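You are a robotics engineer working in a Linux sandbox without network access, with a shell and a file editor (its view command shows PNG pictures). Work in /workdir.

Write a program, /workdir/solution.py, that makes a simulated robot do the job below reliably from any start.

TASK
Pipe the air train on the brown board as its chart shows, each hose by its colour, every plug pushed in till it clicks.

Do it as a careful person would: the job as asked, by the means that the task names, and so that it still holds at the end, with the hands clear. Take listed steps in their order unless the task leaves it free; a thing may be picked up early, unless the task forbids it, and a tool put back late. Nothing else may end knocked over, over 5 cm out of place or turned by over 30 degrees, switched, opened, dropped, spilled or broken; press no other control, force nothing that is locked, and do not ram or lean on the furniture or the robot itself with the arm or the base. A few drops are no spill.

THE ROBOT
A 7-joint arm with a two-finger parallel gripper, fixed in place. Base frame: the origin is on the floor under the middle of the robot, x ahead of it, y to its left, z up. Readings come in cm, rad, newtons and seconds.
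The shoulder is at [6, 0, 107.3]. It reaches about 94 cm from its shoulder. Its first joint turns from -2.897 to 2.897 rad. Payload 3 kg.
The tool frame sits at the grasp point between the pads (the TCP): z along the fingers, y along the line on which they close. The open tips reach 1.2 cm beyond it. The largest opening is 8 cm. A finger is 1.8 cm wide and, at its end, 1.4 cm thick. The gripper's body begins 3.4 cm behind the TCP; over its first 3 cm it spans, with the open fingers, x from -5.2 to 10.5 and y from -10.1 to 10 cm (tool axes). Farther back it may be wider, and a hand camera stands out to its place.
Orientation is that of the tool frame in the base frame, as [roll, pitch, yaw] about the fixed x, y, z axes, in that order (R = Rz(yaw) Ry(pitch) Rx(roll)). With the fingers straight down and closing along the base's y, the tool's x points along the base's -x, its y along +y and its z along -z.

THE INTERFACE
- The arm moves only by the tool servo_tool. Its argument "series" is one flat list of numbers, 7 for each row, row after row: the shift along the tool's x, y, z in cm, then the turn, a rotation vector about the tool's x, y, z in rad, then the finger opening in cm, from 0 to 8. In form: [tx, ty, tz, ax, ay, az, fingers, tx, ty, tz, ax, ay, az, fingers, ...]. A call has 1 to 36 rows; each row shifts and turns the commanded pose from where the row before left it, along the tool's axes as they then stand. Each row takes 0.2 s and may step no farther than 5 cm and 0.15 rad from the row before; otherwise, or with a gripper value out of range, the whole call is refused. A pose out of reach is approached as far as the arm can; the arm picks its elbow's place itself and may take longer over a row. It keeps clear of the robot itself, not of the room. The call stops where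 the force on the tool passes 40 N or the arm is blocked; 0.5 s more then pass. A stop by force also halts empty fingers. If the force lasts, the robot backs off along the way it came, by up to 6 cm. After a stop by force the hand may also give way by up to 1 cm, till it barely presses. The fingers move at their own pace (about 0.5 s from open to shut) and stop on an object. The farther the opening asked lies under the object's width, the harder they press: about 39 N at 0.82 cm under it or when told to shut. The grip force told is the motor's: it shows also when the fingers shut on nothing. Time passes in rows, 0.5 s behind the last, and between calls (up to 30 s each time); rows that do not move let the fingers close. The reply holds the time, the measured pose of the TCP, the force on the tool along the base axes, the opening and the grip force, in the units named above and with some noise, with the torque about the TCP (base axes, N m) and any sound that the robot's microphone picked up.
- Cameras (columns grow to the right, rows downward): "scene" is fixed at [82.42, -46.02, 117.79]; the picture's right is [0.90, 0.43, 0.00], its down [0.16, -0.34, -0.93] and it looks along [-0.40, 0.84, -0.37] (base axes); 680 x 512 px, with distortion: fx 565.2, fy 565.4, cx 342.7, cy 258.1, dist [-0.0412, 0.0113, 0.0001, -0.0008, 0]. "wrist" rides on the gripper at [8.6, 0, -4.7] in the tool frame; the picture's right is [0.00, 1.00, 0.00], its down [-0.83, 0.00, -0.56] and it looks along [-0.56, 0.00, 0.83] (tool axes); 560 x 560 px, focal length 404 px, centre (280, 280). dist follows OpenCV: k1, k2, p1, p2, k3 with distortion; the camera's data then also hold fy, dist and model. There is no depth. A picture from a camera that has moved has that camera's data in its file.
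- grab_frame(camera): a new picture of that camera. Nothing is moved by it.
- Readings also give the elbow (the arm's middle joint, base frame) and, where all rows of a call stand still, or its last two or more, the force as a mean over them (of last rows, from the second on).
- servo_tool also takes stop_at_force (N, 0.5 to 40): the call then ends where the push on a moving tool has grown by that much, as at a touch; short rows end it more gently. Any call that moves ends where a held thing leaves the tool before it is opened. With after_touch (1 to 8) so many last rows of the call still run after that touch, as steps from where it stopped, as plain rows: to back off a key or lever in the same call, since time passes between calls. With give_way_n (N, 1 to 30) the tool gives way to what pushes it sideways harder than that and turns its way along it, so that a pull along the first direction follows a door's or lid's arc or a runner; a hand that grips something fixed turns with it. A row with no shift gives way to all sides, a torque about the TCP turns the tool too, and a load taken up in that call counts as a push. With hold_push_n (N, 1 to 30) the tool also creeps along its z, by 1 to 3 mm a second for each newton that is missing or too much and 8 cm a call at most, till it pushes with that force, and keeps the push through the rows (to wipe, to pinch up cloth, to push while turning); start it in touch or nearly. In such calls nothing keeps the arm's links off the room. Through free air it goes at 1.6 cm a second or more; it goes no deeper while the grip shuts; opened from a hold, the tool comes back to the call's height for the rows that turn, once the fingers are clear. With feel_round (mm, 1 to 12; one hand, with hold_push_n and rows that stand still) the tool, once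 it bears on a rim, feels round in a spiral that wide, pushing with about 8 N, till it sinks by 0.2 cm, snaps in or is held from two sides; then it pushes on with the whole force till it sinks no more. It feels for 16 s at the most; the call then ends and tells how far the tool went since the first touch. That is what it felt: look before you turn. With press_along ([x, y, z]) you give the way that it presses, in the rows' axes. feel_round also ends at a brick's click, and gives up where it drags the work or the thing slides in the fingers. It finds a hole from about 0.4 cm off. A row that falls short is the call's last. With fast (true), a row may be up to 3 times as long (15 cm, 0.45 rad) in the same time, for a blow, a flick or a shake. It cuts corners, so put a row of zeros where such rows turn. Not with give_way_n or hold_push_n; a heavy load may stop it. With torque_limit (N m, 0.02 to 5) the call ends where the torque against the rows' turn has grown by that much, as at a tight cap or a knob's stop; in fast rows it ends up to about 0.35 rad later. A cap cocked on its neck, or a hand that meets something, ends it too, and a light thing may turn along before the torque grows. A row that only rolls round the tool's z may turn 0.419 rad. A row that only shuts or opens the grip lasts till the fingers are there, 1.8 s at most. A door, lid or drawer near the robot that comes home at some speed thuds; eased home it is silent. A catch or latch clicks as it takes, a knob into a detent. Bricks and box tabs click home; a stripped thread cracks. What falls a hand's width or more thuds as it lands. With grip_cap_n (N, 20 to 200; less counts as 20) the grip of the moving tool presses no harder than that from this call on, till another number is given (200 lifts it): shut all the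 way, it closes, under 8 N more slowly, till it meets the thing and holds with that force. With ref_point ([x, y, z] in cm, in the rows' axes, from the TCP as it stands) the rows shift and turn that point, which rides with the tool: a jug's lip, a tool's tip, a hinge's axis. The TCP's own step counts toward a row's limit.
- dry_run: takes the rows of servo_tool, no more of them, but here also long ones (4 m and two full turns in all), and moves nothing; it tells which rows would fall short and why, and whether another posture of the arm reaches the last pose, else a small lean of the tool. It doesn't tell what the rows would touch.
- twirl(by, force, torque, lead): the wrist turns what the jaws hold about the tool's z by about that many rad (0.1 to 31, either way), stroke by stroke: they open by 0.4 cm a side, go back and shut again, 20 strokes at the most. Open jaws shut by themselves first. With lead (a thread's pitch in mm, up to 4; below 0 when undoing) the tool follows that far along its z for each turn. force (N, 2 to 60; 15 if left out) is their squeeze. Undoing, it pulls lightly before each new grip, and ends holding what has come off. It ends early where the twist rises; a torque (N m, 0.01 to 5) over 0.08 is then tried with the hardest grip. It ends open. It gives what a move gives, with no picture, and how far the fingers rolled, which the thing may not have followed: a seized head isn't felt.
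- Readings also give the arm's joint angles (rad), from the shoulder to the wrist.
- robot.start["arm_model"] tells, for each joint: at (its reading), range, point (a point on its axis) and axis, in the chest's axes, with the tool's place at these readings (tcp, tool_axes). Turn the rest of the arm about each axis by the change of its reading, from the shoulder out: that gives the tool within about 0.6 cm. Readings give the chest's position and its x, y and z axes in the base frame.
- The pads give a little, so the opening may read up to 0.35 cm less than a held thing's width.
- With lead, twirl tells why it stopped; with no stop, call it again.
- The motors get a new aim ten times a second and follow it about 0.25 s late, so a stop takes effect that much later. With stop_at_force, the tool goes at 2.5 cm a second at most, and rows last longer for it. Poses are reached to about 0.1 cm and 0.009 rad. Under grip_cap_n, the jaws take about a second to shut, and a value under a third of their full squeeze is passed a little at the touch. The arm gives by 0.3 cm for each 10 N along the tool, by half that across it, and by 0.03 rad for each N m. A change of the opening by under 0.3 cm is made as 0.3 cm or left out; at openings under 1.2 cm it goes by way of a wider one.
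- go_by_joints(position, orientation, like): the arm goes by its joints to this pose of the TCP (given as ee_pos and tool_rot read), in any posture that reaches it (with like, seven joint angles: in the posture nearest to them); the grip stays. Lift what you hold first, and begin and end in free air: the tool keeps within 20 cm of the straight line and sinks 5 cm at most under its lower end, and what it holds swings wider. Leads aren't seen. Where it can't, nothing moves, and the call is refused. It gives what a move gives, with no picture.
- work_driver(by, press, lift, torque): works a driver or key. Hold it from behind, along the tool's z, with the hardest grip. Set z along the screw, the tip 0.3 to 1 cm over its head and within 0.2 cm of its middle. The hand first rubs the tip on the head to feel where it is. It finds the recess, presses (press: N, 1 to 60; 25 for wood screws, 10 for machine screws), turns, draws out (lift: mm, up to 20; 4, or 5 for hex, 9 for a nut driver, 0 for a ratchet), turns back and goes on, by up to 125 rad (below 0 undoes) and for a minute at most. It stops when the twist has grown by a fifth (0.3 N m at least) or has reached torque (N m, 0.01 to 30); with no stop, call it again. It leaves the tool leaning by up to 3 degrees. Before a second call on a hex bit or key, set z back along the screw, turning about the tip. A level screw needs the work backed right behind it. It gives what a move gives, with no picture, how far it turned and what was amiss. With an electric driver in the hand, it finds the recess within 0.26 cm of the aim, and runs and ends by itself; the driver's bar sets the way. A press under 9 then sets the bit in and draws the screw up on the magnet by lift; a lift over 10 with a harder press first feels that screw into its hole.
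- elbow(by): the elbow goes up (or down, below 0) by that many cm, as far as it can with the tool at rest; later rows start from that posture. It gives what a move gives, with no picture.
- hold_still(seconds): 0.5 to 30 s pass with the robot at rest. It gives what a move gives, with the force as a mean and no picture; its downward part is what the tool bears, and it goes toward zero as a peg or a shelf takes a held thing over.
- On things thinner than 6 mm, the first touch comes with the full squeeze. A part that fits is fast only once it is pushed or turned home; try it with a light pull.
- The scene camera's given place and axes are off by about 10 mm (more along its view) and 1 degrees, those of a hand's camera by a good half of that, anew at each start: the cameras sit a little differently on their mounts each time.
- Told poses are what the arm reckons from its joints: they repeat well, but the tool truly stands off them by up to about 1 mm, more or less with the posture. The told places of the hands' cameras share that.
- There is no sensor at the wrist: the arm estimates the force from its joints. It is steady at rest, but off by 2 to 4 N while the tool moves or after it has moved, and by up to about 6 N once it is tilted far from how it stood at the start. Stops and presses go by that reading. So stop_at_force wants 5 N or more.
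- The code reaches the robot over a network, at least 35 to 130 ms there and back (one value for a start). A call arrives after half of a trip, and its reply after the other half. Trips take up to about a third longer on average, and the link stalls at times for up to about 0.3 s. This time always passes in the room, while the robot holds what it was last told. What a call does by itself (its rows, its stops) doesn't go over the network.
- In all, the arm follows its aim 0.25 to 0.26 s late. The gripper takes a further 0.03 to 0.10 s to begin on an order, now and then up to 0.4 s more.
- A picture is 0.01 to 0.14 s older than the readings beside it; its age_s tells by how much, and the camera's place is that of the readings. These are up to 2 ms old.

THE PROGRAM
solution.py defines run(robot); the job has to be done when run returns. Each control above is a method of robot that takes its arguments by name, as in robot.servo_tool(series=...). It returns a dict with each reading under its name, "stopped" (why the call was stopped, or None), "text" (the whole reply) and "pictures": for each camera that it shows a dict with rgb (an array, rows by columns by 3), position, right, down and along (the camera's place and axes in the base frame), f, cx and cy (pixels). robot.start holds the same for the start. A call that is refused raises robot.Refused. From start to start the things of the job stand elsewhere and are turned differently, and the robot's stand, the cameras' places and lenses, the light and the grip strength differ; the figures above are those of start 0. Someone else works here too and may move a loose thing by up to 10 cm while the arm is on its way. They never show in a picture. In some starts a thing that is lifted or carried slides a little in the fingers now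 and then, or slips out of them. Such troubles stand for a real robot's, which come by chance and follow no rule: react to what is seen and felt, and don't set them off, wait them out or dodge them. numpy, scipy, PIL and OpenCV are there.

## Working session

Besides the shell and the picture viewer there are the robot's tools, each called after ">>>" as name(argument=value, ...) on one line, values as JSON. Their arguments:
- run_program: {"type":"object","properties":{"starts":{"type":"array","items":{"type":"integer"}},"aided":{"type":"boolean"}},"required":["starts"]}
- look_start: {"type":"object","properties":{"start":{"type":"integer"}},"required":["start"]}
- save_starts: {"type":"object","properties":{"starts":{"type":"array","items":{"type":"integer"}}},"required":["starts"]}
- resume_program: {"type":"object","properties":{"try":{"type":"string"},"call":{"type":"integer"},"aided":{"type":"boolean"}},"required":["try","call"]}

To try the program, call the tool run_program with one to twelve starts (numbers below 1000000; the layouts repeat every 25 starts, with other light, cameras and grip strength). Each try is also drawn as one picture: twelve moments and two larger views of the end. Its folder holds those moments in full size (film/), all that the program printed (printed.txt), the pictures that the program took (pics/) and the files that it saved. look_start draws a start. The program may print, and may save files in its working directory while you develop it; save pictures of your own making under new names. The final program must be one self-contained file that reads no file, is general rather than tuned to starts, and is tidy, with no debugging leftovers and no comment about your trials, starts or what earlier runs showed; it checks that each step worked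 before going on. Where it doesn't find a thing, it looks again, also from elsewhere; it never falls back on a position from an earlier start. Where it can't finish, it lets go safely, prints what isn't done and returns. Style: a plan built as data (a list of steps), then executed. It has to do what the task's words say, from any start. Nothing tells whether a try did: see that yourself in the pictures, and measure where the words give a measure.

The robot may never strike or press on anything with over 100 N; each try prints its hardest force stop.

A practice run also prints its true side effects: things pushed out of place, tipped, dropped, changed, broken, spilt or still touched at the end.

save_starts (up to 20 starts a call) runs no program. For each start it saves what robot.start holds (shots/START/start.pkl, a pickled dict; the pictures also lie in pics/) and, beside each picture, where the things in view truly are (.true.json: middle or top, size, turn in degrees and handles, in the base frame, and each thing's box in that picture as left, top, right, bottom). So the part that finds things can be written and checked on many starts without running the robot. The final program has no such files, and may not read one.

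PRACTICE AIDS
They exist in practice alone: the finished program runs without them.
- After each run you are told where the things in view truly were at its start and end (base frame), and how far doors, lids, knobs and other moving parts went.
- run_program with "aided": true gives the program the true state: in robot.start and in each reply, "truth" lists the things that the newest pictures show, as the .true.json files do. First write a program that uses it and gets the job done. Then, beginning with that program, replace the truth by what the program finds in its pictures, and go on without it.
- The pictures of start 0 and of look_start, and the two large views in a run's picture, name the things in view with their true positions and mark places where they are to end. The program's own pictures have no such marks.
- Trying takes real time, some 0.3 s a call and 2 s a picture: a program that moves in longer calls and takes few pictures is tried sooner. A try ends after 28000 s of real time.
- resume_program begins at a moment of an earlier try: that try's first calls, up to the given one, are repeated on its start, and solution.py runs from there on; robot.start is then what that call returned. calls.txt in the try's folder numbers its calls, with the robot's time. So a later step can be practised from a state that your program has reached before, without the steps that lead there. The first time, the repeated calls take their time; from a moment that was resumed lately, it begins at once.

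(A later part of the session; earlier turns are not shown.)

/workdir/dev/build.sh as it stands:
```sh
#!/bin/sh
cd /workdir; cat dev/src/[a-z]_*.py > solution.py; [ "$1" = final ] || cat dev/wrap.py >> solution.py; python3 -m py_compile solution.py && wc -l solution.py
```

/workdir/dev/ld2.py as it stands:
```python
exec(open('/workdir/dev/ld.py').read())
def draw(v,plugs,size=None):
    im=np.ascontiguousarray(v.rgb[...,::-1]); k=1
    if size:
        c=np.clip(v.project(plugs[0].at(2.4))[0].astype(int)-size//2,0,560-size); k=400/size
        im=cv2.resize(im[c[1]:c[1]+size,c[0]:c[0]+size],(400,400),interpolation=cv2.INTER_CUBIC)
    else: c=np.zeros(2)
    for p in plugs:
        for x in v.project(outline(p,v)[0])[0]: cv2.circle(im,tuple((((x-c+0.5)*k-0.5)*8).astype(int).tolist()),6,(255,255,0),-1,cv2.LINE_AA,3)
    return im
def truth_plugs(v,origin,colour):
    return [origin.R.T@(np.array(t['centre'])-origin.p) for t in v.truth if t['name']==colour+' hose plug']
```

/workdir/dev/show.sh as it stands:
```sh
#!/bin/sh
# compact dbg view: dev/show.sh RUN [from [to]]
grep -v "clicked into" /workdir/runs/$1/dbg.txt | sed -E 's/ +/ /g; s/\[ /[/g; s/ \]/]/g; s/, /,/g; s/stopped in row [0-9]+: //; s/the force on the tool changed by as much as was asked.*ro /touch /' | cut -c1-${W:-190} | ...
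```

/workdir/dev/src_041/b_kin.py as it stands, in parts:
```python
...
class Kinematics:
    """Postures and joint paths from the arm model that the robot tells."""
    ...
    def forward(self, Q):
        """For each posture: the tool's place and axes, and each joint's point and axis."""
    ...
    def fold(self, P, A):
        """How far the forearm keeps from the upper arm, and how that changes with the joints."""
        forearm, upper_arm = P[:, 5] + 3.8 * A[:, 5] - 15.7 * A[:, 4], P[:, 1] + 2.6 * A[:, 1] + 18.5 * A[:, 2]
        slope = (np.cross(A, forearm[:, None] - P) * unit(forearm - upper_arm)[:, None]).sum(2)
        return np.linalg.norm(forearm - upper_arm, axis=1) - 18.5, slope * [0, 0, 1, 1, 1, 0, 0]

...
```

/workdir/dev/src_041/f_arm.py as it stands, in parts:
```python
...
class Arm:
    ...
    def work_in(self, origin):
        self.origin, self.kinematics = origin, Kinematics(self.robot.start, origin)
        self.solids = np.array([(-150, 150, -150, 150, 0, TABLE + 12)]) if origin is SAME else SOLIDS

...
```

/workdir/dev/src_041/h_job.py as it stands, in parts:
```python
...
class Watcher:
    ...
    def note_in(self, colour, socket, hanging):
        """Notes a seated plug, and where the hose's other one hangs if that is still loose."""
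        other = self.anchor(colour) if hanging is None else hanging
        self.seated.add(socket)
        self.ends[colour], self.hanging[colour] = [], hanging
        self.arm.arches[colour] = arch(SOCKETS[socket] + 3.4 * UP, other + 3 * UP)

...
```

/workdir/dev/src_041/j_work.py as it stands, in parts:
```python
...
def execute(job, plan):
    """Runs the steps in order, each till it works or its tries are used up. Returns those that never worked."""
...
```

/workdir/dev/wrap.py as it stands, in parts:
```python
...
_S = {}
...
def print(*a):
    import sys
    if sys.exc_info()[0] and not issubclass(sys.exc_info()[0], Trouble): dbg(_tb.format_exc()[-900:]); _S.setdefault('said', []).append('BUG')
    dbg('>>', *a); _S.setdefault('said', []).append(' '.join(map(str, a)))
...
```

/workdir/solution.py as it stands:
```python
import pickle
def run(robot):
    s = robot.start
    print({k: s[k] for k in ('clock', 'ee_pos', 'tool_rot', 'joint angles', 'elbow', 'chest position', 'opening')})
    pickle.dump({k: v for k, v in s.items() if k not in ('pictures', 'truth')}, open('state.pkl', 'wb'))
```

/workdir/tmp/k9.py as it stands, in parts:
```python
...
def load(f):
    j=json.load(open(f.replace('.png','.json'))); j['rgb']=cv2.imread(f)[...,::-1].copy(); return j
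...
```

```bash
cd /workdir && dev/build.sh final && cat > tmp/fold.py <<'E'
exec(open('/workdir/dev/rp.py').read())
st=pickle.load(open('/workdir/shots/4/start.pkl','rb'))
K=Kinematics(st,SAME)
print('range',K.low,K.high)
q=np.array([1.672,-0.328,-1.23,2.962,-0.963,-0.12,0.108])
p,R,P,A=K.forward(q); print('fold',K.fold(P,A)[0],'tcp',p,'\nP',P[0].round(1))
rows=[];ok=[]
for f in sorted(glob.glob('/workdir/runs/0[34]*/log.pkl')):
    L=pickle.load(open(f,'rb'))
    for q0,kw,q1 in L.get('joints',[]):
        if q0 is None: continue
        (rows if q1 is None else ok).append((f.split('/')[3],np.array(q0),np.array(kw['like'] if q1 is None else q1)))
pickle.dump((rows,ok),open('/workdir/tmp/moves.pkl','wb'))
def fo(a,b):
    Q=np.linspace(a,b,12); p,R,P,A=K.forward(Q); return K.fold(P,A)[0]
for n,a,b in rows[-60:]:
    f=fo(a,b); print(n,a.round(2),b.round(2),'fold %.1f %.1f min %.1f'%(f[0],f[-1],f.min()))
Q=np.array([b for _,_,b in ok]); p,R,P,A=K.forward(Q); f=K.fold(P,A)[0]
print(len(Q),np.histogram(f,[-9,0,0.5,0.9,1.1,1.5,2,3,5,99]))
print('q4',np.histogram(Q[:,3],[0,2.7,2.8,2.85,2.9,2.95,3,3.1]))
E
python tmp/fold.py
```

```text
1960 solution.py
range [-2.86 -0.75 -2.86  0.1  -2.86 -0.3  -3.65] [2.45 1.73 2.86 3.04 2.86 3.12 2.08]
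fold [3.02] tcp [[31.28 28.66 92.11]] 
P [[  6.   -0.  107.3]
 [  6.   -0.  107.3]
 [  7.  -10.2 137.2]
 [ 14.5  -6.8 138.1]
 [ 26.9  11.  105.3]
 [ 26.9  11.  105.3]
 [ 29.8  23.7 100.7]]
037_start217 [-0.55 -0.72  1.76  2.8   1.79  0.04 -0.51] [-0.53 -0.65  1.49  2.8   2.29  0.32 -1.56] fold 6.5 5.9 min 5.9
038_start217 [ 1.45 -0.33 -0.62  2.9  -1.26  0.21  1.1 ] [ 1.87 -0.42 -1.4   2.85 -1.54  0.01  0.67] fold 2.8 4.3 min 2.8
038_start217 [ 1.59 -0.32 -0.93  2.89 -1.35  0.08  0.84] [ 1.87 -0.42 -1.4   2.85 -1.54  0.01  0.67] fold 3.3 4.3 min 3.3
039_start211 [ 2.08 -0.18 -1.31  2.64  2.47  0.02 -2.58] [ 2.39  0.17 -1.62  2.6   2.7   0.02 -2.44] fold 12.7 12.8 min 12.7
039_start211 [ 0.52 -0.02  0.18  2.57  2.58 -0.05 -2.34] [ 1.77  0.13 -0.99  2.49  2.51 -0.17 -2.04] fold 10.8 14.3 min 10.8
039_start211 [-0.35 -0.7   1.47  2.8   0.05  0.56  1.68] [-0.41 -0.69  1.6   2.96  0.67  0.06  0.87] fold 3.7 3.2 min 3.2
039_start211 [-0.35 -0.68  1.45  2.89  0.19  0.34  1.4 ] [-0.5  -0.69  1.77  2.91  1.18 -0.04  0.3 ] fold 2.9 4.9 min 2.9
039_start211 [-0.55 -0.7   1.77  2.82  1.65  0.01 -0.34] [-0.57 -0.65  1.5   2.79  2.23  0.32 -1.5 ] fold 6.3 6.0 min 6.0
039_start211 [ 1.95 -0.41 -1.52  2.81 -1.7  -0.    0.78] [ 1.57 -0.54 -1.24  2.93 -1.85 -0.1  -0.05] fold 5.0 3.1 min 3.1
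039_start211 [ 1.95 -0.41 -1.52  2.81 -1.7  -0.    0.78] [ 1.76 -0.48 -1.42  2.87 -1.77 -0.06  0.53] fold 5.0 4.1 min 4.1
039_start211 [ 1.77 -0.42 -1.4   2.82 -1.91 -0.12  0.73] [ 1.56 -0.52 -1.15  2.92 -1.91 -0.07 -0.44] fold 5.0 3.4 min 3.4
039_start211 [ 1.77 -0.42 -1.4   2.82 -1.91 -0.12  0.73] [ 1.6  -0.55 -1.33  2.93 -1.82 -0.11  0.26] fold 5.0 3.2 min 3.2
039_start217 [-0.42 -0.69  1.44  2.84  0.11  0.47  1.55] [-0.47 -0.69  1.65  2.95  0.81  0.01  0.73] fold 3.3 3.6 min 3.3
039_start217 [-0.42 -0.69  1.48  2.92  0.34  0.23  1.22] [-0.54 -0.69  1.79  2.89  1.28 -0.05  0.18] fold 2.8 5.2 min 2.8
039_start217 [-0.56 -0.7   1.77  2.81  1.66  0.02 -0.37] [-0.53 -0.66  1.51  2.79  2.26  0.31 -1.5 ] fold 6.3 6.0 min 6.0
039_start300 [-0.98 -0.14  1.43  2.84 -0.48 -0.25  0.51] [-1.29  1.01  1.32  2.63 -0.85  0.25 -0.77] fold 1.5 3.5 min 1.5
039_start301 [ 0.5   0.14  0.13  2.46  1.69  0.07 -1.7 ] [ 0.34  0.15  0.43  2.6   1.05 -0.18 -0.97] fold 13.3 10.3 min 10.3
039_start301 [-0.18  0.13  0.76  2.76 -0.37 -0.23  0.26] [-0.32  0.13  0.91  2.62 -1.18  0.02  1.07] fold 3.6 3.5 min 3.3
039_start301 [-0.73 -0.57  1.54  2.88 -0.26 -0.22  1.08] [-1.05  0.38  1.29  2.8  -0.66 -0.24 -0.12] fold 1.6 1.6 min 1.6
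039_start301 [-0.86 -0.16  1.41  2.85 -0.38 -0.24  0.47] [-1.22  0.81  1.29  2.71 -0.79  0.   -0.61] fold 1.6 2.5 min 1.6
039_start304 [-0.35 -0.69  1.48  2.93  0.37  0.22  1.2 ] [-0.51 -0.69  1.79  2.88  1.34 -0.05  0.11] fold 2.8 5.4 min 2.8
039_start304 [-0.55 -0.7   1.75  2.8   1.76  0.04 -0.5 ] [-0.56 -0.63  1.47  2.8   2.27  0.35 -1.59] fold 6.5 5.9 min 5.9
039_start304 [ 1.44 -0.36 -0.69  2.92 -1.21  0.22  0.96] [ 1.8  -0.47 -1.42  2.88 -1.4   0.04  0.44] fold 2.6 3.9 min 2.6
039_start304 [ 1.55 -0.36 -0.98  2.91 -1.26  0.09  0.67] [ 1.8  -0.47 -1.42  2.88 -1.4   0.04  0.44] fold 3.1 3.9 min 3.1
039_start307 [-0.92 -0.3   1.5   2.86 -0.19 -0.24  0.57] [-1.21  0.67  1.31  2.75 -0.46 -0.13 -0.71] fold 2.1 2.9 min 2.1
039_start307 [-0.92 -0.3   1.5   2.86 -0.19 -0.24  0.57] [-1.08  0.25  1.37  2.82 -0.36 -0.24 -0.14] fold 2.1 2.2 min 2.1
039_start310 [ 0.1  -0.26  0.64  2.83 -1.74  0.05 -1.55] [-0.02 -0.32  0.87  2.79 -2.2   0.15 -2.11] fold 1.0 1.9 min 1.0
039_start310 [ 2.   -0.43 -1.56  2.8  -1.78  0.01  0.86] [ 1.59 -0.55 -1.27  2.92 -1.9  -0.11 -0.04] fold 5.3 3.4 min 3.4
039_start310 [ 2.   -0.43 -1.56  2.8  -1.78  0.01  0.86] [ 1.8  -0.49 -1.45  2.86 -1.84 -0.06  0.59] fold 5.3 4.4 min 4.4
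039_start310 [ 1.8  -0.44 -1.44  2.83 -1.93 -0.1   0.71] [ 1.57 -0.53 -1.19  2.91 -1.96 -0.09 -0.46] fold 5.0 3.6 min 3.6
039_start310 [ 1.8  -0.44 -1.44  2.83 -1.93 -0.1   0.71] [ 1.63 -0.56 -1.36  2.91 -1.88 -0.12  0.3 ] fold 5.0 3.5 min 3.5
040_start314 [-0.76 -0.24  1.36  2.86 -0.51 -0.24  0.68] [-1.13  0.73  1.26  2.74 -0.91 -0.07 -0.41] fold 1.1 1.9 min 1.1
040_start314 [-0.76 -0.24  1.36  2.86 -0.51 -0.24  0.68] [-0.99  0.29  1.29  2.8  -0.78 -0.24  0.09] fold 1.1 1.2 min 1.1
040_start322 [-0.73 -0.44  1.43  2.88 -0.46 -0.24  0.97] [-1.12  0.58  1.25  2.76 -0.83 -0.17 -0.29] fold 1.0 1.8 min 1.0
040_start329 [-0.37 -0.61  1.44  2.85  0.14  0.42  1.52] [-0.45 -0.69  1.71  2.94  0.97 -0.02  0.58] fold 3.3 4.1 min 3.3
040_start329 [-0.33 -0.69  1.45  2.87  0.18  0.42  1.47] [-0.45 -0.69  1.71  2.94  0.97 -0.02  0.58] fold 3.2 4.1 min 3.2
040_start329 [-0.52 -0.69  1.8   2.87  1.39 -0.04  0.04] [-0.56 -0.69  1.61  2.77  2.16  0.2  -1.2 ] fold 5.6 6.4 min 5.6
040_start329 [-0.55 -0.72  1.75  2.79  1.82  0.06 -0.57] [-0.57 -0.62  1.46  2.8   2.29  0.37 -1.65] fold 6.5 5.8 min 5.8
040_start329 [ 1.52 -0.41 -0.93  2.93 -1.16  0.13  0.58] [ 1.72 -0.5  -1.32  2.91 -1.28  0.06  0.33] fold 2.9 3.4 min 2.9
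040_start332 [-0.87 -0.51  1.54  2.87 -0.26 -0.24  0.97] [-1.08  0.25  1.37  2.82 -0.36 -0.24 -0.14] fold 1.8 2.2 min 1.8
040_start332 [-0.93 -0.3   1.51  2.86 -0.19 -0.24  0.56] [-1.21  0.66  1.31  2.75 -0.45 -0.13 -0.71] fold 2.1 2.9 min 2.1
040_start332 [-0.93 -0.3   1.51  2.86 -0.19 -0.24  0.56] [-1.08  0.25  1.37  2.82 -0.36 -0.24 -0.14] fold 2.1 2.2 min 2.1
042_start404 [-0.37 -0.61  1.44  2.85  0.15  0.42  1.51] [-0.44 -0.69  1.7   2.94  0.95 -0.01  0.59] fold 3.3 4.0 min 3.3
042_start404 [-0.33 -0.69  1.44  2.86  0.18  0.43  1.48] [-0.44 -0.69  1.7   2.94  0.95 -0.01  0.59] fold 3.2 4.0 min 3.2
042_start404 [-0.52 -0.67  1.79  2.87  1.38 -0.06  0.04] [-0.56 -0.69  1.61  2.77  2.14  0.2  -1.18] fold 5.5 6.4 min 5.5
042_start404 [-0.55 -0.72  1.74  2.8   1.8   0.06 -0.56] [-0.56 -0.62  1.46  2.8   2.27  0.36 -1.63] fold 6.5 5.9 min 5.9
042_start404 [ 1.53 -0.41 -0.95  2.93 -1.17  0.13  0.58] [ 1.72 -0.5  -1.33  2.91 -1.28  0.06  0.33] fold 2.9 3.5 min 2.9
042_start407 [-0.87 -0.51  1.55  2.87 -0.26 -0.24  0.97] [-1.07  0.26  1.36  2.81 -0.35 -0.24 -0.15] fold 1.8 2.3 min 1.8
042_start407 [-0.94 -0.29  1.51  2.86 -0.22 -0.24  0.58] [-1.21  0.67  1.3   2.75 -0.45 -0.13 -0.72] fold 2.1 2.9 min 2.1
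042_start407 [-0.94 -0.29  1.51  2.86 -0.22 -0.24  0.58] [-1.07  0.26  1.36  2.81 -0.35 -0.24 -0.15] fold 2.1 2.3 min 2.1
042_start416 [-0.32 -0.7   1.48  2.78  0.04  0.61  1.74] [-0.37 -0.69  1.55  2.95  0.52  0.12  1.03] fold 3.9 2.9 min 2.9
042_start417 [-0.42 -0.69  1.45  2.83  0.11  0.48  1.57] [-0.47 -0.69  1.66  2.95  0.79  0.02  0.75] fold 3.4 3.6 min 3.4
042_start417 [-0.41 -0.69  1.48  2.92  0.32  0.25  1.24] [-0.54 -0.69  1.79  2.89  1.27 -0.05  0.2 ] fold 2.9 5.2 min 2.9
042_start417 [-0.56 -0.71  1.78  2.81  1.68  0.01 -0.36] [-0.53 -0.66  1.52  2.79  2.26  0.3  -1.49] fold 6.4 6.0 min 6.0
042_start429 [-0.33 -0.69  1.44  2.86  0.17  0.43  1.49] [-0.44 -0.69  1.7   2.95  0.94 -0.01  0.6 ] fold 3.2 4.0 min 3.2
042_start429 [-0.52 -0.71  1.8   2.86  1.42 -0.03  0.04] [-0.56 -0.69  1.61  2.77  2.14  0.19 -1.18] fold 5.6 6.4 min 5.6
042_start429 [-0.54 -0.72  1.74  2.8   1.8   0.06 -0.55] [-0.56 -0.63  1.46  2.8   2.28  0.36 -1.63] fold 6.5 5.8 min 5.8
042_start429 [ 1.43 -0.56  0.35  2.73 -0.44  0.93  1.7 ] [ 0.72 -0.26  1.14  2.35 -0.55  1.64  1.66] fold 4.7 8.1 min 4.7
042_start429 [ 1.43 -0.56  0.35  2.73 -0.44  0.93  1.7 ] [ 1.1  -0.43  0.75  2.53 -0.48  1.3   1.67] fold 4.7 6.5 min 4.7
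042_start429 [ 1.34 -0.36  0.52  2.52 -0.57  1.35  1.75] [ 0.72 -0.26  1.14  2.35 -0.55  1.64  1.66] fold 6.8 8.1 min 6.8
16005 (array([    0,     6,   101,   193,   186,   216,   789,  1669, 12845]), array([-9. ,  0. ,  0.5,  0.9,  1.1,  1.5,  2. ,  3. ,  5. , 99. ]))
q4 (array([12883,  1898,   704,   392,   117,    11,     0]), array([0.  , 2.7 , 2.8 , 2.85, 2.9 , 2.95, 3.  , 3.1 ]))
```

```bash
cd /workdir && grep -h "ended early" runs/0[234]*/printed.txt runs/0[234]*/dbg.txt 2>/dev/null | sed -E 's/.*ended early//; s/row [0-9]+//' | cut -c1-90 | sort | uniq -c; cat > tmp/tgt.py <<'E'
exec(open('/workdir/dev/rp.py').read())
import json
L=pickle.load(open('/workdir/runs/042_start404/log.pkl','rb'))
ev=[e for e in L['events'] if e[0]=='located'][0]; o=Pose(*ev[3]['origin']); print(o)
fs=sorted(glob.glob('/workdir/runs/044_start604/pics/*_wrist.json'),key=lambda f:int(f.split('/')[-1].split('_')[0]))
for f in fs:
    n=int(f.split('/')[-1].split('_')[0])
    if 435<n<500:
        d=json.load(open(f)); p=o.R.T@(np.array(d['position'])-o.p); a=o.R.T@np.array(d['along'])
        print(n,p.round(1),a.round(2),'at d=-3.5:',(p+a*(-3.5-p[1])/a[1]).round(1))
E
python tmp/tgt.py; grep -n -A12 "^def look_pose" dev/src/*.py; grep -n -A8 "^def hanging_place" dev/src/*.py
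```

```text
      7  (stopped in : the arm was blocked (arm near the robot's body); the commanded pose is now 
      1  (the arm was blocked (hand on something outside); the commanded pose is now the measured 
      2  (the force on the tool passed its limit at 40 N (the readings are from after the stop); t
      2  (the force on the tool passed its limit at 44 N (the readings are from after the stop); t
      1  (the force on the tool passed its limit at 50 N (the readings are from after the stop); t
      1  (the force on the tool passed its limit at 52 N (the readings are from after the stop); t
      1  (the force on the tool passed its limit at 53 N (the readings are from after the stop); t
      1  (the held thing left the tool; the commanded pose is now the measured one)
Pose(p=array([31.74, 46.99, 74.1 ]), R=array([[ 0.71,  0.71,  0.  ],
       [-0.71,  0.71,  0.  ],
       [ 0.  ,  0.  ,  1.  ]]))
444 [ 50.2 -18.4  31.2] [ 0.    0.38 -0.93] at d=-3.5: [50.3 -3.5 -5.1]
447 [ 40.2 -20.4  28.5] [ 0.31  0.43 -0.85] at d=-3.5: [52.2 -3.5 -4.3]
450 [ 60.2 -20.3  28.7] [-0.3   0.43 -0.85] at d=-3.5: [48.5 -3.5 -4.3]
456 [ 46.3 -15.8  17.1] [-0.15 -0.1  -0.98] at d=-3.5: [ 63.7  -3.5 132. ]
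461 [ 46.4 -15.6  11. ] [-0.15 -0.11 -0.98] at d=-3.5: [ 63.6  -3.5 124.2]
471 [ 20.1 -15.2  14.2] [-0.75  0.63 -0.19] at d=-3.5: [ 6.1 -3.5 10.7]
474 [20.2 -6.7 12.8] [-0.75  0.64 -0.18] at d=-3.5: [16.4 -3.5 11.9]
491 [  7.5 -24.4  17.8] [ 0.    0.91 -0.42] at d=-3.5: [ 7.6 -3.5  8. ]
496 [ -4.  -25.2  19.5] [ 0.42  0.8  -0.42] at d=-3.5: [ 7.5 -3.5  8.1]
dev/src/a_base.py:71:def look_pose(target, direction, distance, top):
dev/src/a_base.py-72-    """Tool pose whose camera looks at target along direction, the picture's top toward top."""
dev/src/a_base.py-73-    R = frame(direction, np.asarray(top, float)) @ turn([0, CAMERA_TILT, 0])
dev/src/a_base.py-74-    return Pose(target - distance * unit(direction) - R @ CAMERA_AT, R)
dev/src/g_grasp.py:107:def hanging_place(socket, yaw, hang):
dev/src/g_grasp.py-108-    """Where the other plug's middle comes to hang, if the hand seats one with that heading."""
dev/src/g_grasp.py-109-    return SOCKETS[socket] + UP + turn(0.85 * yaw * UP) @ hang
dev/src/g_grasp.py-110-
dev/src/g_grasp.py-111-
dev/src/g_grasp.py-112-def hanging_cost(socket, other, yaw, hang):
dev/src/g_grasp.py-113-    """How awkward it is to leave the hose's other end hanging there: best free and high before the units."""
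dev/src/g_grasp.py-114-    s, d, z = hanging_place(socket, yaw, hang)
dev/src/g_grasp.py-115-    here, onward = SOCKETS[socket][0], np.sign(SOCKETS[other][0] - SOCKETS[socket][0])
```

```bash
cd /workdir && cat > tmp/jam.py <<'E'
import pickle,glob
L=pickle.load(open('/workdir/runs/042_start404/log.pkl','rb'))
o=[e for e in L['events'] if e[0]=='located'][0][3]['origin']
src=''.join(open(f).read() for f in sorted(glob.glob('/workdir/dev/src/[a-z]_*.py')))
stub='''
def run(robot):
    j=Job(robot); j.arm.work_in(Pose(np.array(%r),np.array(%r))); _S['arm']=j.arm
    j.arm.arches['black']=PUMP_OUTLET+[[-1,0,3],[-3,0,4]]
    for c in ('red','yellow','green'):
        a,b=CHART[c]; j.note_in(c,a,SOCKETS[b]); j.note_in(c,b,None)
    j.note_in('blue','DRYER OUT',np.array([7.55,-5,6.0]))
    print('left',[s.name for s in execute(j,[Step('pipe blue',Job.pipe,('blue',),4)])])
'''%(o[0].tolist(),o[1].tolist())
open('/workdir/solution.py','w').write(src+stub+open('/workdir/dev/wrap.py').read())
E
python tmp/jam.py
```

```text
(no output)
```

>>> resume_program(try="044_start604", call=452, aided=true)

```text
start 604: the program ran to its end; ended at 1255 s after 380 calls; force stops 0; side effects: at blue a on the floor; at blue b on the floor; picture: runs/046_start604/film.png
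truly, at the start (base frame, cm): blue air hose middle [66.5, 9.2, 74.6]; blue hose plug middle [56.6, 2.5, 74.8], turned -49.0 degrees; blue hose plug middle [55.7, 7.5, 74.8], turned -68.0 degrees; red air hose middle [21.4, 43.4, 74.4]; red hose plug middle [28.2, 33.5, 74.7], turned 5.0 degrees; red hose plug middle [23.4, 32.7, 74.7], turned 10.0 degrees; yellow air hose middle [44.5, 21.1, 74.4]; yellow hose plug middle [33.5, 25.2, 74.7], turned -129.0 degrees; yellow hose plug middle [36.5, 29.0, 74.7], turned -133.0 degrees; green air hose middle [70.6, 2.4, 75.0]; green hose plug middle [68.4, -8.6, 75.0], turned 154.0 degrees; green hose plug middle [66.6, -7.6, 74.8], turned 159.0 degrees; black air hose middle [18.2, 59.2, 76.9]; black hose plug middle [5.2, 53.3, 74.7], turned -68.0 degrees; air train chart middle [49.0, 56.8, 87.3], turned -37.0 degrees
truly, at the end (base frame, cm): blue air hose middle [33.3, 20.3, 1.0]; blue hose plug middle [30.2, 7.3, 1.1], turned -174.0 degrees; blue hose plug middle [26.3, 33.6, 0.7], turned 46.0 degrees; red air hose middle [44.1, 38.3, 93.5]; yellow air hose middle [48.3, 31.9, 95.9]; yellow hose plug middle [52.6, 26.1, 86.1], turned 92.0 degrees; green air hose middle [52.0, 16.3, 90.4]; green hose plug middle [52.0, 14.4, 76.4], turned -56.0 degrees; green hose plug middle [57.3, 21.2, 84.1], turned -58.0 degrees; black hose plug middle [5.2, 53.3, 74.7], turned -68.0 degrees
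pipe blue: the blue plug doesn't click in DRYER OUT | pipe blue: the blue plug doesn't click in DRYER OUT | pipe blue: the blue plug is no longer where it was | pipe blue: the blue plug doesn't click in DRYER OUT | left ['pipe blue']
```

```bash
cd /workdir && dev/build.sh final; W=200 dev/show.sh $(ls runs | tail -1) | head -70
```

```text
1960 solution.py
[679 #8 v2] refused [1.43 -0.34 -0.68 2.91 -1.24 0.21 1.] [1.83 -0.46 -1.44 2.87 -1.46 0.02 0.5]
[681 #9 v2] refused [1.58 -0.35 -1.01 2.9 -1.31 0.09 0.72] [1.83 -0.46 -1.44 2.87 -1.46 0.02 0.5]
[773 #77 v18] located blue [15,16,17] (None,67,None) err [] truth [[12.4,-0.0,12.0],[18.1,3.9,5.8]]
[773 #77 v18] RESEAT [7.55 -5. 6.] ('DRYER OUT',array([0.17,0.98,0.]),array([-3.91,-5.77,-6.1]),'DRYER OUT','20',array([10.35,-6.66,6.])) 2s
[793 #87 v18] ! servo_tool ['heard: pop'] [0.8,1.3,-1.6] w 1.39
[808 #97 v19] held change [0.77 -0.01 -0.34] th 44.6>45.1 (47.3) sharp 36 w 1.39
[831 #111 v21] held change [-0. -0.01 -0.01] th 45.1>47.4 (47.4) sharp 35 w 1.39
[887 #143 v23] >> pipe blue: the blue plug doesn't click in DRYER OUT
[902 #151 v23] into DRYER OUT depths [0.31 0.39 0.36 0.45 0.4 0.38 0.32 0.37 0.34 0.39 0.35 0.37 0.3 0.33 0.37 0.33 0.42 0.36 0.37 0.31 0.36 0.35 0.42 0.37 0.38 9.15] off [20.5 -23.45]
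[957 #195 v35] located blue [32,33,34] (([43.5,-7.1,0.4],[-0.98,0.17,-0.05]),38,[8.5,-8.1]) (([43.0,-16.4,1.0],[-0.85,0.07,-0.52]),38,np.False_) err [0.3,0.4] truth [[43.3,-16.2,1.2],[43.8,-7.1,0.6]]
[957 #195 v35] pick [43. -16.41 0.97] way [0.52 -0.04 -0.86] skew 0 slant 45 3.4 room 2.0 hose 1.45 DRYER OUT 30 [-8.5 0. -9.38] 1s
[987 #215 v38] held change [0.69 -0. -1.24] th 45.3>45.3 (45.4) sharp 32 w 1.42
[1064 #260 v42] >> pipe blue: the blue plug doesn't click in DRYER OUT
[1082 #269 v42] into DRYER OUT depths [0.35 0.4 0.34 0.46 0.42 0.43 0.36 0.41 0.38 0.45 0.42 0.43 0.38 0.43 0.39 0.47 0.43 0.42 0.4 0.44 0.39 0.48 0.45 0.46 10.12] off [16.46 -28.02]
[1098 #282 v45] located blue [42,43,44] (([56.2,-5.5,0.5],[-0.28,0.96,-0.03]),38,[5.8,-6.5]) (([42.4,-16.9,0.7],[-0.77,0.51,-0.38]),38,[-5.8,-6.5]) err [0.2,0.5] truth [[42.7,-16.7,1.0],[56.1,-5.5,0.7
[1098 #282 v45] pick [42.36 -16.9 0.7] way [0.32 -0.21 -0.93] skew 0 slant 45 3.4 room 2.0 hose 1.05 DRYER OUT 50 [-5.8 0. -6.5] 2s
[1109 #288 v46] >> pipe blue: the blue plug is no longer where it was
[1126 #302 v49] located blue [46,47,48] (([56.2,-5.4,0.5],[-0.28,0.96,-0.02]),38,[5.8,-6.5]) (([42.3,-16.8,0.6],[-0.78,0.51,-0.37]),38,[-5.8,-6.5]) err [0.2,0.5] truth [[42.7,-16.7,1.0],[56.1,-5.5,0.7
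[1126 #302 v49] pick [42.34 -16.81 0.61] way [0.31 -0.2 -0.93] skew 0 slant 45 3.4 room 2.0 hose 0.82 DRYER OUT 50 [-5.8 0. -6.5] 2s
[1156 #321 v52] held change [0.78 0.02 -0.74] th 45.1>45.1 (44.6) sharp 33 w 1.39
[1180 #336 v54] held change [0.03 0.02 -0.04] th 45.1>43.4 (43.4) sharp 33 w 1.42
[1234 #367 v56] >> pipe blue: the blue plug doesn't click in DRYER OUT
[1253 #377 v56] into DRYER OUT depths [0.29 0.35 0.35 0.32 0.39 0.38 0.36 0.34 0.4 0.38 0.43 0.41 0.4 0.31 0.38 0.34 0.43 0.39 0.37 0.33 0.38 0.34 0.43 0.41 0.39 9.99] off [6.08 -31.09]
[1253 #378 v56] ! servo_tool ['heard: thud'] [1.6,2.7,0.1] w 2.61
[1255 #378 v56] >> left ['pipe blue']
```

```bash
cd /workdir && cat dev/src/i_choose.py; sed -n 60,147p dev/src/g_grasp.py
```

```text
# ---------------------------------------------------------------- choosing how to take and where to put

# A plug to take: how the jaws are skewed on it, the grasp, how its other end will hang (None if that is fast),
# the socket that it stands in, if any, and whether its other end is caught somewhere;
# then the postures to come in, its new socket and the hand's heading there.
Pick = namedtuple("Pick", "plug skew grasp hang out_of caught postures socket yaw", defaults=[None] * 5)
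# A place to take a hose by: which end is wanted, how far along the hose from that end's plug, and its curvature there.
Handle = namedtuple("Handle", "point axis radius wanted arc curve")
# A hose to move: how, by which handle and grasp, the postures to come in, and the key poses to its new place.
Move = namedtuple("Move", "kind handle grasp postures way")
# Where a held plug's tip waits, from its socket.
WAITING = np.array([0.0, -8.5, 2.5])


def best_first(options, *tests):
    """Yields (cost, thing) in the order of the costs. Each test gives a further cost and a new thing, or None."""
    queue = sorted((cost, rank, 0, thing) for rank, (cost, thing) in enumerate(options))
    while queue:
        cost, rank, passed, thing = heapq.heappop(queue)
        if passed == len(tests):
            yield cost, thing
        elif result := tests[passed](thing):
            heapq.heappush(queue, (cost + result[0], rank, passed + 1, result[1]))


class Planner(Watcher):
    """Chooses grasps and ways. It remembers grasps that missed, moves that were tried, and awkward hangs."""

    def __init__(self, robot):
        super().__init__(robot)
        self.missed = []
        self.tried, self.awkward = ({colour: [] for colour in CHART} for _ in range(2))

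    def placements(self, colour, held, hang):
        """Sockets and headings for the held plug that hand and arm reach with ease, with costs, the best first."""
        free, options = self.free_sockets(colour) if hang is None else CHART[colour], []
        obstacles = self.obstacles(free)
        hoses = np.vstack([np.zeros((0, 3)), *(line for other, line in self.arm.arches.items() if other != colour)])
        for socket, yaw in product(free, np.radians(np.arange(-80, 81, 10))):
            pose = upright(held, yaw, seat(socket).tip)
            brushed = gap((hoses - pose.p) @ pose.R, [*PALM_BOXES, WRIST_BOX]) < HOSE_RADIUS
            cost = abs(yaw) + 0.06 * brushed.sum()
            if hang is not None:
                cost += hanging_cost(socket, free[1 - free.index(socket)], yaw, hang)
                s, d, _ = hanging_place(socket, yaw, hang)
                cost += 2 * sum(abs(s - x[0]) < 2.5 and d > x[1] - 1.2 for x in self.awkward[colour])
            options.append((cost, (socket, yaw)))

        def room(place):
            pose = upright(held, place[1], seat(place[0]).tip)
            least = clearance((*finger_boxes(2.0), *PALM_BOXES), 0.6, *pose, obstacles)
            return 60 * max(0.0, 0.3 - least), place

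        def ease(place):
            poses = [upright(held, place[1], tip) for tip in (seat(place[0]).tip, SOCKETS[place[0]] + WAITING)]
            least = min(max(map(self.arm.kinematics.margin, self.arm.postures(pose)), default=0) for pose in poses)
            return least and (10 * max(0.0, 0.4 - least), place)

        return best_first(options, room, ease)

    def completed(self, colour, pick):
        """The pick with a socket to which the arm can carry the plug, and the cost of that; or None."""
        plug = skewed(pick.plug, pick.grasp.way, pick.skew)
        held = plug.moved(inverse(pick.grasp.pose))
        for cost, (socket, yaw) in islice(self.placements(colour, held, pick.hang), 3):
            goal = upright(held, yaw, SOCKETS[socket] + WAITING)
            ways = carry_ways(pick.grasp, plug, goal, pick.out_of, pick.caught)
            if postures := self.arm.entries_for(pick.grasp, ways, colour, [held.tip]):
                return cost, pick._replace(postures=postures, socket=socket, yaw=yaw)
        return None

    def onward_costs(self, colour):
        """For each loose end, how much worse it is to seat it first than the other one."""
        ends = self.ends[colour]
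        if self.anchor(colour) is not None or not ends[0].plug:
            return np.zeros(len(ends))
        hangs = [end.hang for end in ends] + [np.array([-ends[0].side * HANG_ASIDE, 0, -HANG_LOWER])]
        costs = np.array([next(self.placements(colour, HELD, hang), [99])[0] for hang in hangs[:2]])
        return (costs - costs.min())[:len(ends)]

    def choose_pick(self, colour):
        """The best slanted grasp on a loose plug, or None."""
        obstacles, balls, options, blocked = self.obstacles(), balls_of(sum(self.ends.values(), [])), [], []
        for end, onward in zip(self.ends[colour], self.onward_costs(colour)):
            if not end.plug or onward > 4.6 + 2.5 * len(self.tried[colour]):
                continue
            around = end.without_stretch(balls, end.plug.at(2.4))
            hang = end.hang if self.anchor(colour) is None else None
            for (way, cost), skew, slant, opening in product(
                    ways_onto(end.plug.axis), (0, 8, -8, 16, -16, 24, -24), (45, 49, 40, 54, 35, 59), (3.4, 2.4)):
                cost += onward + abs(skew) / 8 + abs(slant - 45) / 6 + 0.6 * (opening < 3)
                if opening > 2.1 + 0.035 * abs(skew):
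                    options.append((cost, (end, around, hang, way, skew, np.radians(slant), opening)))

        def fits(option):
            end, around, hang, way, skew, slant, opening = option
            grasp = plug_grasp(skewed(end.plug, way, skew), way, slant, opening)
            # A plug that hangs swings away as soon as the gripper's body touches its hose.
            pushes = max(0.0, 0.35 * (end.plug.axis[2] < -0.5) - grasp.hose_room(end.line[:12]))
            missed = sum(map(grasp.resembles, self.missed))
            if pushes > 0.45 or missed > 1 or not self.arm.kinematics.may_reach(grasp.pose):
                return None
            if (clutter := grasp.clutter(around)) > 0.2 or (room := grasp.room(obstacles)) < 0.2:
                return None
            cost = 6 * clutter + 8 * pushes + 2 * missed + (3 + 6 * bool(self.missed)) * max(0.0, 0.7 - room)
            return cost, Pick(end.plug, skew, grasp, hang)

        for _, pick in best_first(options, fits):
            if len(blocked) < 6 and not any(pick.grasp.resembles(grasp, 0.35) for grasp in blocked):
                if self.arm.entries(pick.grasp.before, pick.grasp.pose):
                    if result := self.completed(colour, pick):
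                        return result[1]
                    blocked.append(pick.grasp)
        return None

    def standing_grasps(self, socket):
        """Grasps on the plug that stands in the socket, each with a cost and the hand's heading; the best first."""
        options = []
        for yaw in np.radians(np.arange(-50, 51, 10)):
            grasp = plug_grasp(seat(socket), heading(yaw), SLANT, 2.1)
            if (room := grasp.room(self.obstacles([socket]))) > 0.1:
                options.append((abs(yaw) + 10 * max(0.0, 0.4 - room), (grasp, yaw)))
        return best_first(options)

    def choose_reseat(self, colour):
        """A grasp on the hose's one seated plug, to seat it anew so that the other one hangs within reach; or None."""
        other, = self.free_sockets(colour)
        socket, = self.seated & set(CHART[colour])
        toward = np.sign(SOCKETS[other] - SOCKETS[socket])[0]
        usual = SOCKETS[socket] + [toward * HANG_ASIDE, 0, -HANG_LOWER]
        place, caught = usual if self.hanging[colour] is None else self.hanging[colour], True
        self.awkward[colour].append(place)
        for seen in (end.plug.at(2.4) for end in self.ends[colour] if end.plug and end.plug.axis[2] < -0.5):
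            # A plug that is caught on or behind the units doesn't show how it would hang if it were free.
            if seen[2] < SOCKETS[socket][2] - 1 and (seen[1] < 0.5 or seen[0] > BOARD[1]):
                place, caught = seen, False
                self.awkward[colour].append(seen)
        balls, options = balls_of(end for end in self.ends[colour] if end.plug), []
        balls = balls[np.linalg.norm(balls[:, :2] - SOCKETS[socket][:2], axis=1) > 1.2]
        for cost, (grasp, yaw) in self.standing_grasps(socket):
            hang = turn(-yaw * UP) @ (place - SOCKETS[socket] - UP)
            cost += 6 * grasp.clutter(balls, palm=0.02) + 2 * sum(map(grasp.resembles, self.missed))
            # A hose that arches toward the hand would come to lie on it.
            cost += 1.5 * max(0.0, 3.5 - abs(hang[0])) + next(self.placements(colour, HELD, hang), [99])[0]
            options.append((cost, Pick(seat(socket), 0, grasp, hang, socket, caught)))
        results = (self.completed(colour, pick) for _, pick in best_first(options))
        return next((result[1] for result in results if result), None)

    def suits(self, plug):
        """Whether a plug that lay about so could be grasped slantwise and turned upright, with some leeway."""
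        level = Plug(np.r_[plug.tip[:2], 0.72], unit(plug.axis * [1, 1, 0]))
        grasps = [plug_grasp(skewed(level, UP, skew), -UP) for skew in (0, -20, 20)]
        return (level.axis[1] < 0.5 and all(self.arm.kinematics.may_reach(grasp.before, 3.5) for grasp in grasps)
                and clearance(PALM_BOXES, 1.2, *grasps[0].pose, SOLIDS[1:]) > 1.2 and grasps[0].room(SOLIDS) > 0.5
                and all(self.arm.postures(grasp.pose) for grasp in grasps))

    def resting_places(self, colour, aside):
        """Where before the board a plug could be laid, with the hose's other one to that side; the best first."""
        others, places = self.other_balls(colour)[:, :3], []
        for s, sign in product(range(-5, 50, 5), (1, -1)):
            plug, partner = (Plug(np.array([s, -12 + sign * np.sign(aside) * half, 1.1]), np.array([sign, 0, 0.0]))
                             for half in (-3, 3))
            cost = (np.abs(others - plug.at(10))[:, :2] < [15, 9]).all(1).sum() + abs(s - 25)
            if colour != "black" or (s < 10 and sign > 0):
                places.append((cost + 50 * (not self.suits(plug)) + 25 * (not self.suits(partner)), plug))
        return [plug for _, plug in best_first(places)]

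    def handles(self, colour):
        """Places to take the hose by, with costs: best a plug, but the middle if it has to be lifted off things."""
        ends, loose, out = self.ends[colour], self.anchor(colour) is None, []
        tangled = loose and not lies_flat(ends)
        for wanted, onward in zip(ends, self.onward_costs(colour)):
            for end, (back, cost) in product(ends, [(2.7, 0), (1.5, 1.5), (0.7, 3)]):
                if end.plug:
                    arc = back - SLEEVE_END if end is wanted else HOSE_LENGTH + SLEEVE_END - back
                    out.append((onward + cost + 3 * tangled + 5 * (arc > 0),
                                Handle(end.plug.at(back), end.plug.axis, 0.72, wanted, arc, 0.0)))
            line = wanted.line
            first = 0 if wanted.plug or not loose else max(0, HOSE_LENGTH - len(line)) // 2
            for k in range(2, min(len(line) - 2, HOSE_LENGTH if loose else 13)):
                point, arc, to_middle = line[k], first + k, HOSE_LENGTH / 2 - first - k
                axis, curve = unit(line[k - 1] - line[k + 1]), np.linalg.norm(line[k - 2] + line[k + 2] - 2 * point) / 4
                if 0 < point[2] < 1.0:
                    point, axis = np.r_[point[:2], HOSE_RADIUS], unit(axis * [1, 1, 0])
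                cost = min(4.5 + arc / 4, 3 + abs(to_middle) / 2) if tangled else 1.5 + arc / 4 + 10 * curve
                handle = Handle(point, axis * np.sign(to_middle), HOSE_RADIUS, wanted, arc, curve)
                out.append((onward + min(cost, 7), handle))
        return [(cost, handle) for cost, handle in out if handle.point[2] > 0 and inland(handle.point) > 0.5]

    def handle_grasps(self, colour):
        """Handles with grasps by which the hose can be moved, each with a cost: the best two for each stretch."""
        obstacles, balls, options, taken = self.obstacles(), balls_of(sum(self.ends.values(), [])), [], []
        for (cost, handle), skew, slant, camera in product(
                self.handles(colour), (0, 20, -20, 35, -35), np.radians([0, 25, -25, 48, -48]), (1, -1)):
            cost += 2 * sum(np.linalg.norm(handle.point - move.handle.point) < 2.5 for move in self.tried[colour])
            options.append((cost + abs(slant) * 2 + (skew / 16) ** 2, (handle, skew, slant, camera)))

        def is_new(handle):
            return sum(other.wanted is handle.wanted and abs(other.arc - handle.arc) < 4 for other in taken) < 2

        def fits(option):
            handle, skew, slant, camera = option
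            way, opening = ways_onto(handle.axis)[0][0], 2 * handle.radius + 1.3 + 0.03 * abs(skew)
            depth = 1.2 * np.cos(slant) + 0.9 * abs(np.sin(slant)) - min(0.8, handle.point[2] - 0.06)
            axis = turn(way * np.radians(skew)) @ handle.axis
            grasp = grasp_at(handle.point, axis, way, slant, depth, opening, camera)
            if not is_new(handle) or not self.arm.kinematics.may_reach(grasp.before) or grasp.room(obstacles) < 0.4:
                return None
            end = min(self.ends[colour], key=lambda end: np.linalg.norm(end.balls[:, :3] - handle.point, axis=1).min())
            clutter = grasp.clutter(end.without_stretch(balls, handle.point))
            return 25 * clutter + 4 * sum(map(grasp.resembles, self.missed)), (handle, grasp)

        for cost, (handle, grasp) in best_first(options, fits):
            if is_new(handle) and self.arm.entries(grasp.before, grasp.pose):
                taken.append(handle)
                yield cost, (handle, grasp)

    def swings(self, colour, points, heavy, pivot, outward):
        """Turns about pivot and shifts that leave the points clear, and the heavy ones inland; with costs, in order.

        What lies at the pivot can be drawn outward, but hardly be pushed, or slip sideways.
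        """
        rest = cKDTree(np.vstack([self.other_balls(colour)[:, :2], [999, 999]]))
        anchor, options = self.anchor(colour), []
        for angle in np.radians(np.arange(-96, 97, 6)):
            spin = turn(UP * angle)
            shifts = lattice((-1, 24, -1, 1, 0, 0), 1.0) @ frame(UP, spin @ outward).T
            moved = (pivot + shifts[:, None] + (points - pivot) @ spin.T) * [1, 1, 0]
            fine = (gap(moved, [BOARD, CHART_STAND]).min(1) > 1.0) & (inland(moved) > np.where(heavy, 3.0, -4)).all(1)
            if anchor is not None:
                fine &= np.linalg.norm(moved[:, 0] - anchor, axis=1) < HOSE_LENGTH - 5
            crowding = np.maximum(0, 3.5 - rest.query(moved[..., :2], distance_upper_bound=4)[0]) * (1 + 3 * heavy)
            costs = np.linalg.norm(moved - points * [1, 1, 0], axis=2).mean(1) + 8 * crowding.mean(1)
            costs += (np.maximum(0, np.where(heavy, 6, 1) - inland(moved)) * np.where(heavy, 1.6, 0.6)).max(1)
            options += [(cost, (angle, shift)) for cost, shift in zip(costs[fine], shifts[fine]) if cost < 32]
        return best_first(options)

    def slides(self, colour, handle, grasp):
        """For a hose that lies flat: key poses that slide it to where it suits, with costs.

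        Held near a plug or near its bend, the hose swings round the other of the two, and draws that after it.
        It isn't held in the bend itself: the jaws would straighten that, and spread the plugs.
        """
        ends, wanted, loose = self.ends[colour], handle.wanted, self.anchor(colour) is None
        plug = wanted.plug or Plug(wanted.line[0], unit(wanted.line[0] - wanted.line[2]))
        plugs = [end.plug.at(back) for end in ends if end.plug for back in (1.0, 3.0)]
        points = np.vstack([*plugs, wanted.line[:HOSE_LENGTH if loose else 8:3]])
        near_bend = loose and abs(handle.arc - HOSE_LENGTH / 2) < 10
        pivot = plug.at(2.4) if near_bend else wanted.line[:HOSE_LENGTH // 2 + 1][-1]
        beside = [plug.at(2.4) - end.plug.at(2.4) for end in ends if end.plug and end is not wanted]
        heavy = np.arange(len(points)) < len(plugs)
        swings = self.swings(colour, points, heavy, pivot, handle.point - pivot) if handle.curve < 0.15 else []
        for cost, (angle, shift) in swings:
            motions = sliding(pivot, angle, shift)
            step = plug.moved(motions[-1]).at(2.4) - plug.at(2.4)
            parted = all(np.linalg.norm(x) > 3.6 or (step @ unit(x) > 4.5 and handle.arc < 9) for x in beside)
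            clear = min(gap(placed(points * [1, 1, 0], *motion), BOARD).min() for motion in motions[2:]) > -0.1
            if np.linalg.norm(step) + 12 * abs(angle) > 4 and parted and clear and self.suits(plug.moved(motions[-1])):
                yield max(0.0, cost - 10) / 4, slid(grasp, motions)

    def spreads(self, colour, handle, grasp):
        """For a hose whose plugs lie together: key poses that swing the held leg away from the other, with costs.

        The farther from its plug the leg is held, the more the plug lags.
        """
        ends, arc = self.ends[colour], min(handle.arc, HOSE_LENGTH - handle.arc)
        held, other = sorted(ends, key=lambda end: (end is handle.wanted) != (arc == handle.arc))
        points, left = np.vstack([held.plug.at(np.array([1, 3])), held.line[:9:4]]), unit(np.cross(UP, held.plug.axis))
        side = np.sign(left @ (held.plug.at(2.4) - other.plug.at(2.4)))
        swings = self.swings(colour, points, np.arange(len(points)) < 2, handle.point, side * left) if arc < 13 else []
        for cost, (angle, shift) in swings:
            motions = sliding(handle.point, angle, shift)
            moved = held.plug.moved(motions[-1])
            parted = side * left @ (moved.at(2.4) - other.plug.at(2.4)) - 0.12 * arc
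            if 4.8 < parted < 7 and -0.01 < side * angle < 0.45:
                awkward = not self.suits(moved if held is handle.wanted else other.plug)
                yield max(0.0, cost - 10) / 4 + 6 * awkward, slid(grasp, motions)

    def lifts(self, colour, handle, grasp):
        """Key poses that lift the hose clear of everything, bring it before the board and lay it along that."""
        to_middle, height = HOSE_LENGTH / 2 - handle.arc, 14 if colour == "black" else 30
        aside = handle.wanted.side * np.sign(to_middle)
        hold = compose(inverse(Pose(handle.point, frame(grasp.way, handle.axis))), grasp.pose)
        first, back = raised(grasp.pose, SLIDE_HEIGHT), SLEEVE_END + HOSE_LENGTH / 2 - abs(to_middle)
        # What hangs over the table's edge is drawn away from it, or it would catch there.
        overhangs = any(end.line[:, 2].min() < -4 for end in self.ends[colour])
        start = Pose(np.array([first.p[0], TABLE_TOP[2] - 6, first.p[2] + 4]), first.R) if overhangs else first
        for place, side in product(self.resting_places(colour, aside), (1, -1)):
            if abs(to_middle) < 5:
                goal = compose(Pose(np.array([place.at(19)[0], -10.5, 1.1]), frame(-UP, side * heading(0))), hold)
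                over = Pose(goal.p + 14 * place.axis + (height - 5) * UP, goal.R)
            else:
                goal = compose(Pose(place.at(back), frame(-UP, place.axis)), hold)
                over = raised(goal, height)
            drawn = 8 * (side < 0) * unit((self.arm.kinematics.shoulder - start.p) * [1, 1, 0])
            s, d, _ = start.p + drawn
            yield 0.0, [first, start, Pose(np.array([s, d, over.p[2] + 3]), first.R),
                        Pose(np.array([s, min(d, over.p[1]), over.p[2] + 2]), over.R), over, raised(goal, 3), goal]

    def choose_move(self, colour):
        """How to take the hose to a better place, in a way that hasn't been tried too often.

        Lifting comes last: a hose that is lifted may take along one that crosses it.
        """
        ends = self.ends[colour]
        crossed = (np.linalg.norm(self.other_balls(colour)[:, None, :2] - ends[0].line[:, :2], axis=2) < 0.8).any()
        kinds = [(5 + 4 * crossed, self.lifts), *[(0, self.slides)] * lies_flat(ends),
                 *[(-2, self.spreads)] * (lies_flat(ends) and lie_together(ends))]
        options = [(cost + extra + 3.5 * sum(move.kind == kind for move in self.tried[colour]), (kind, *hold))
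                   for cost, hold in islice(self.handle_grasps(colour), 20) for extra, kind in kinds]

        def carried(option):
            kind, handle, grasp = option
            reached = ((cost, way) for cost, way in islice(kind(colour, handle, grasp), 16) if all(
                Grasp(pose, -UP, grasp.opening).room(SOLIDS) > 0.3 and self.arm.postures(pose) for pose in way[::-1]))
            for cost, way in islice(reached, 3):
                if postures := self.arm.entries_for(grasp, [way[:-1]], colour):
                    return cost, Move(kind, handle, grasp, postures, way)
            return None

        for _, move in best_first(options, carried):
            return move
        raise Trouble(f"the hand can't bring the {colour} hose to a better place")

def skewed(plug, way, degrees):
    """The plug as jaws that are turned about way will straighten it."""
    axis = turn(way * np.radians(degrees)) @ plug.axis
    return Plug(plug.at(GRIP_BACK) + GRIP_BACK * axis, axis)


def ways_onto(axis):
    """Directions from which a hand might come onto something with this axis, each with a cost."""
    usual = -UP if abs(axis[2]) < 0.75 else heading(0)
    usual = unit(usual - axis * (usual @ axis))
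    return [(turn(axis * np.radians(roll)) @ usual, abs(roll) / 20)
            for roll in (0, 6, -6, 12, -12, 20, -20, 30, -30, 40, -40, 55, -55, 70, -70, 90, -90)]


def upright(held, yaw, tip):
    """The tool pose that holds the plug tip down at that place, the hand facing along the heading."""
    R = frame(-UP, -heading(yaw)) @ frame(held.axis, np.array([1.0, 0, -1])).T
    return Pose(tip - R @ held.tip, R)


def carry_ways(grasp, plug, goal, high, caught):
    """Lists of key poses that take a grasped plug upright and to the goal: before the units, then high over them.

    If the hose is caught, the first ways rise far enough to draw it free.
    """
    hangs = plug.axis[2] < -0.7
    # A plug that hangs lower than the units' heads may be caught under one.
    out = -4 * grasp.way if not hangs else 2 * UP if plug.at(2.4)[2] > 9.5 else 0.7 * UP - 2 * grasp.way
    first = Pose(grasp.pose.p + out, grasp.pose.R)
    facing = grasp.way if hangs else -plug.axis
    R = upright(plug.moved(inverse(grasp.pose)), np.arctan2(-facing[0], facing[1]), UP).R
    s, d, z = first.p
    before_board, ways = np.clip(s, BOARD[0] - 12, BOARD[1] + 12), []
    for front, higher in [] if high else [(-8.5, 0), (-11.5, 0), (-14.5, 0), (-14.5, 6)][1 - hangs:]:
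        height = max(goal.p[2], z) + higher
        place = np.array([s, np.clip(d, -14.5, front) if s == before_board or d < front else d, height])
        ways.append([first, *[Pose(np.r_[place[:2], z], first.R)] * int(hangs), Pose(place, R),
                     *[Pose(np.array([before_board, front, height]), R)] * int(s != before_board),
                     Pose(np.array([goal.p[0], min(goal.p[1], front), height]), goal.R), goal])
    for front, higher in [(-9, 7), (-13, 9), (-16, 15)][not high:]:
        height = max(goal.p[2], z) + higher
        ways.append([first, *(Pose(np.array([s, x, height]), first.R) for x in (d, min(d, front))),
                     Pose(np.array([goal.p[0], front, height]), goal.R), goal])
    return [[*way[:3], raised(way[2], 20), raised(way[3], 20), *way[3:]] for way in ways if caught] + ways


def hanging_place(socket, yaw, hang):
    """Where the other plug's middle comes to hang, if the hand seats one with that heading."""
    return SOCKETS[socket] + UP + turn(0.85 * yaw * UP) @ hang


def hanging_cost(socket, other, yaw, hang):
    """How awkward it is to leave the hose's other end hanging there: best free and high before the units."""
    s, d, z = hanging_place(socket, yaw, hang)
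    here, onward = SOCKETS[socket][0], np.sign(SOCKETS[other][0] - SOCKETS[socket][0])
    cost = 0.4 * max(0.0, (here - s) * onward) + 0.8 * np.clip(5.6 - z, -0.5, 2.5)
    cost += 2.2 * max(0.0, 3.2 - np.hypot(*hang[:2])) ** 2
    if s < HEADS[-1][1] + 1:
        left, right = sorted([s, here + 0.8 * (s - here)])
        slot = any(left - 1 < x < right + 1 for x in SLOTS) or s < HEADS[0][0]
        return cost + max(0.0, d + 5.0) * (2.5 if slot else 1.2)
    return cost + 0.6 * max(0.0, d + 3.0)


def lies_flat(ends):
    """Whether the hose lies on the table, as far as it isn't held up by an end that is fast."""
    line = ends[0].line[:20]
    on_table = all(end.line[:, 2].min() > -1 for end in ends)
    return bool(on_table and line[:, 2].max() < 3.2 and gap(line, BOARD).min() > 0.1)


def lie_together(ends):
    """Whether two plugs lie too close to each other for the fingers to go between them."""
    plugs = [end.plug.at(np.arange(7.0)) for end in ends if end.plug]
    return len(plugs) == 2 and bool(np.linalg.norm(plugs[0][2:5, None] - plugs[1], axis=2).min() < 3.2)


def sliding(pivot, angle, shift):
    """A level motion in five stages, which turns by angle about pivot and shifts."""
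    spins = [(turn(UP * angle * share), share) for share in np.linspace(0, 1, 5)]
    return [Pose(pivot + shift * share - spin @ pivot, spin) for spin, share in spins]


def slid(grasp, motions):
    """Key poses that take the grasp through these motions a little above the table, and down again."""
    poses = [compose(motion, grasp.pose) for motion in motions]
    return [raised(pose, SLIDE_HEIGHT) for pose in poses] + poses[-1:]
```

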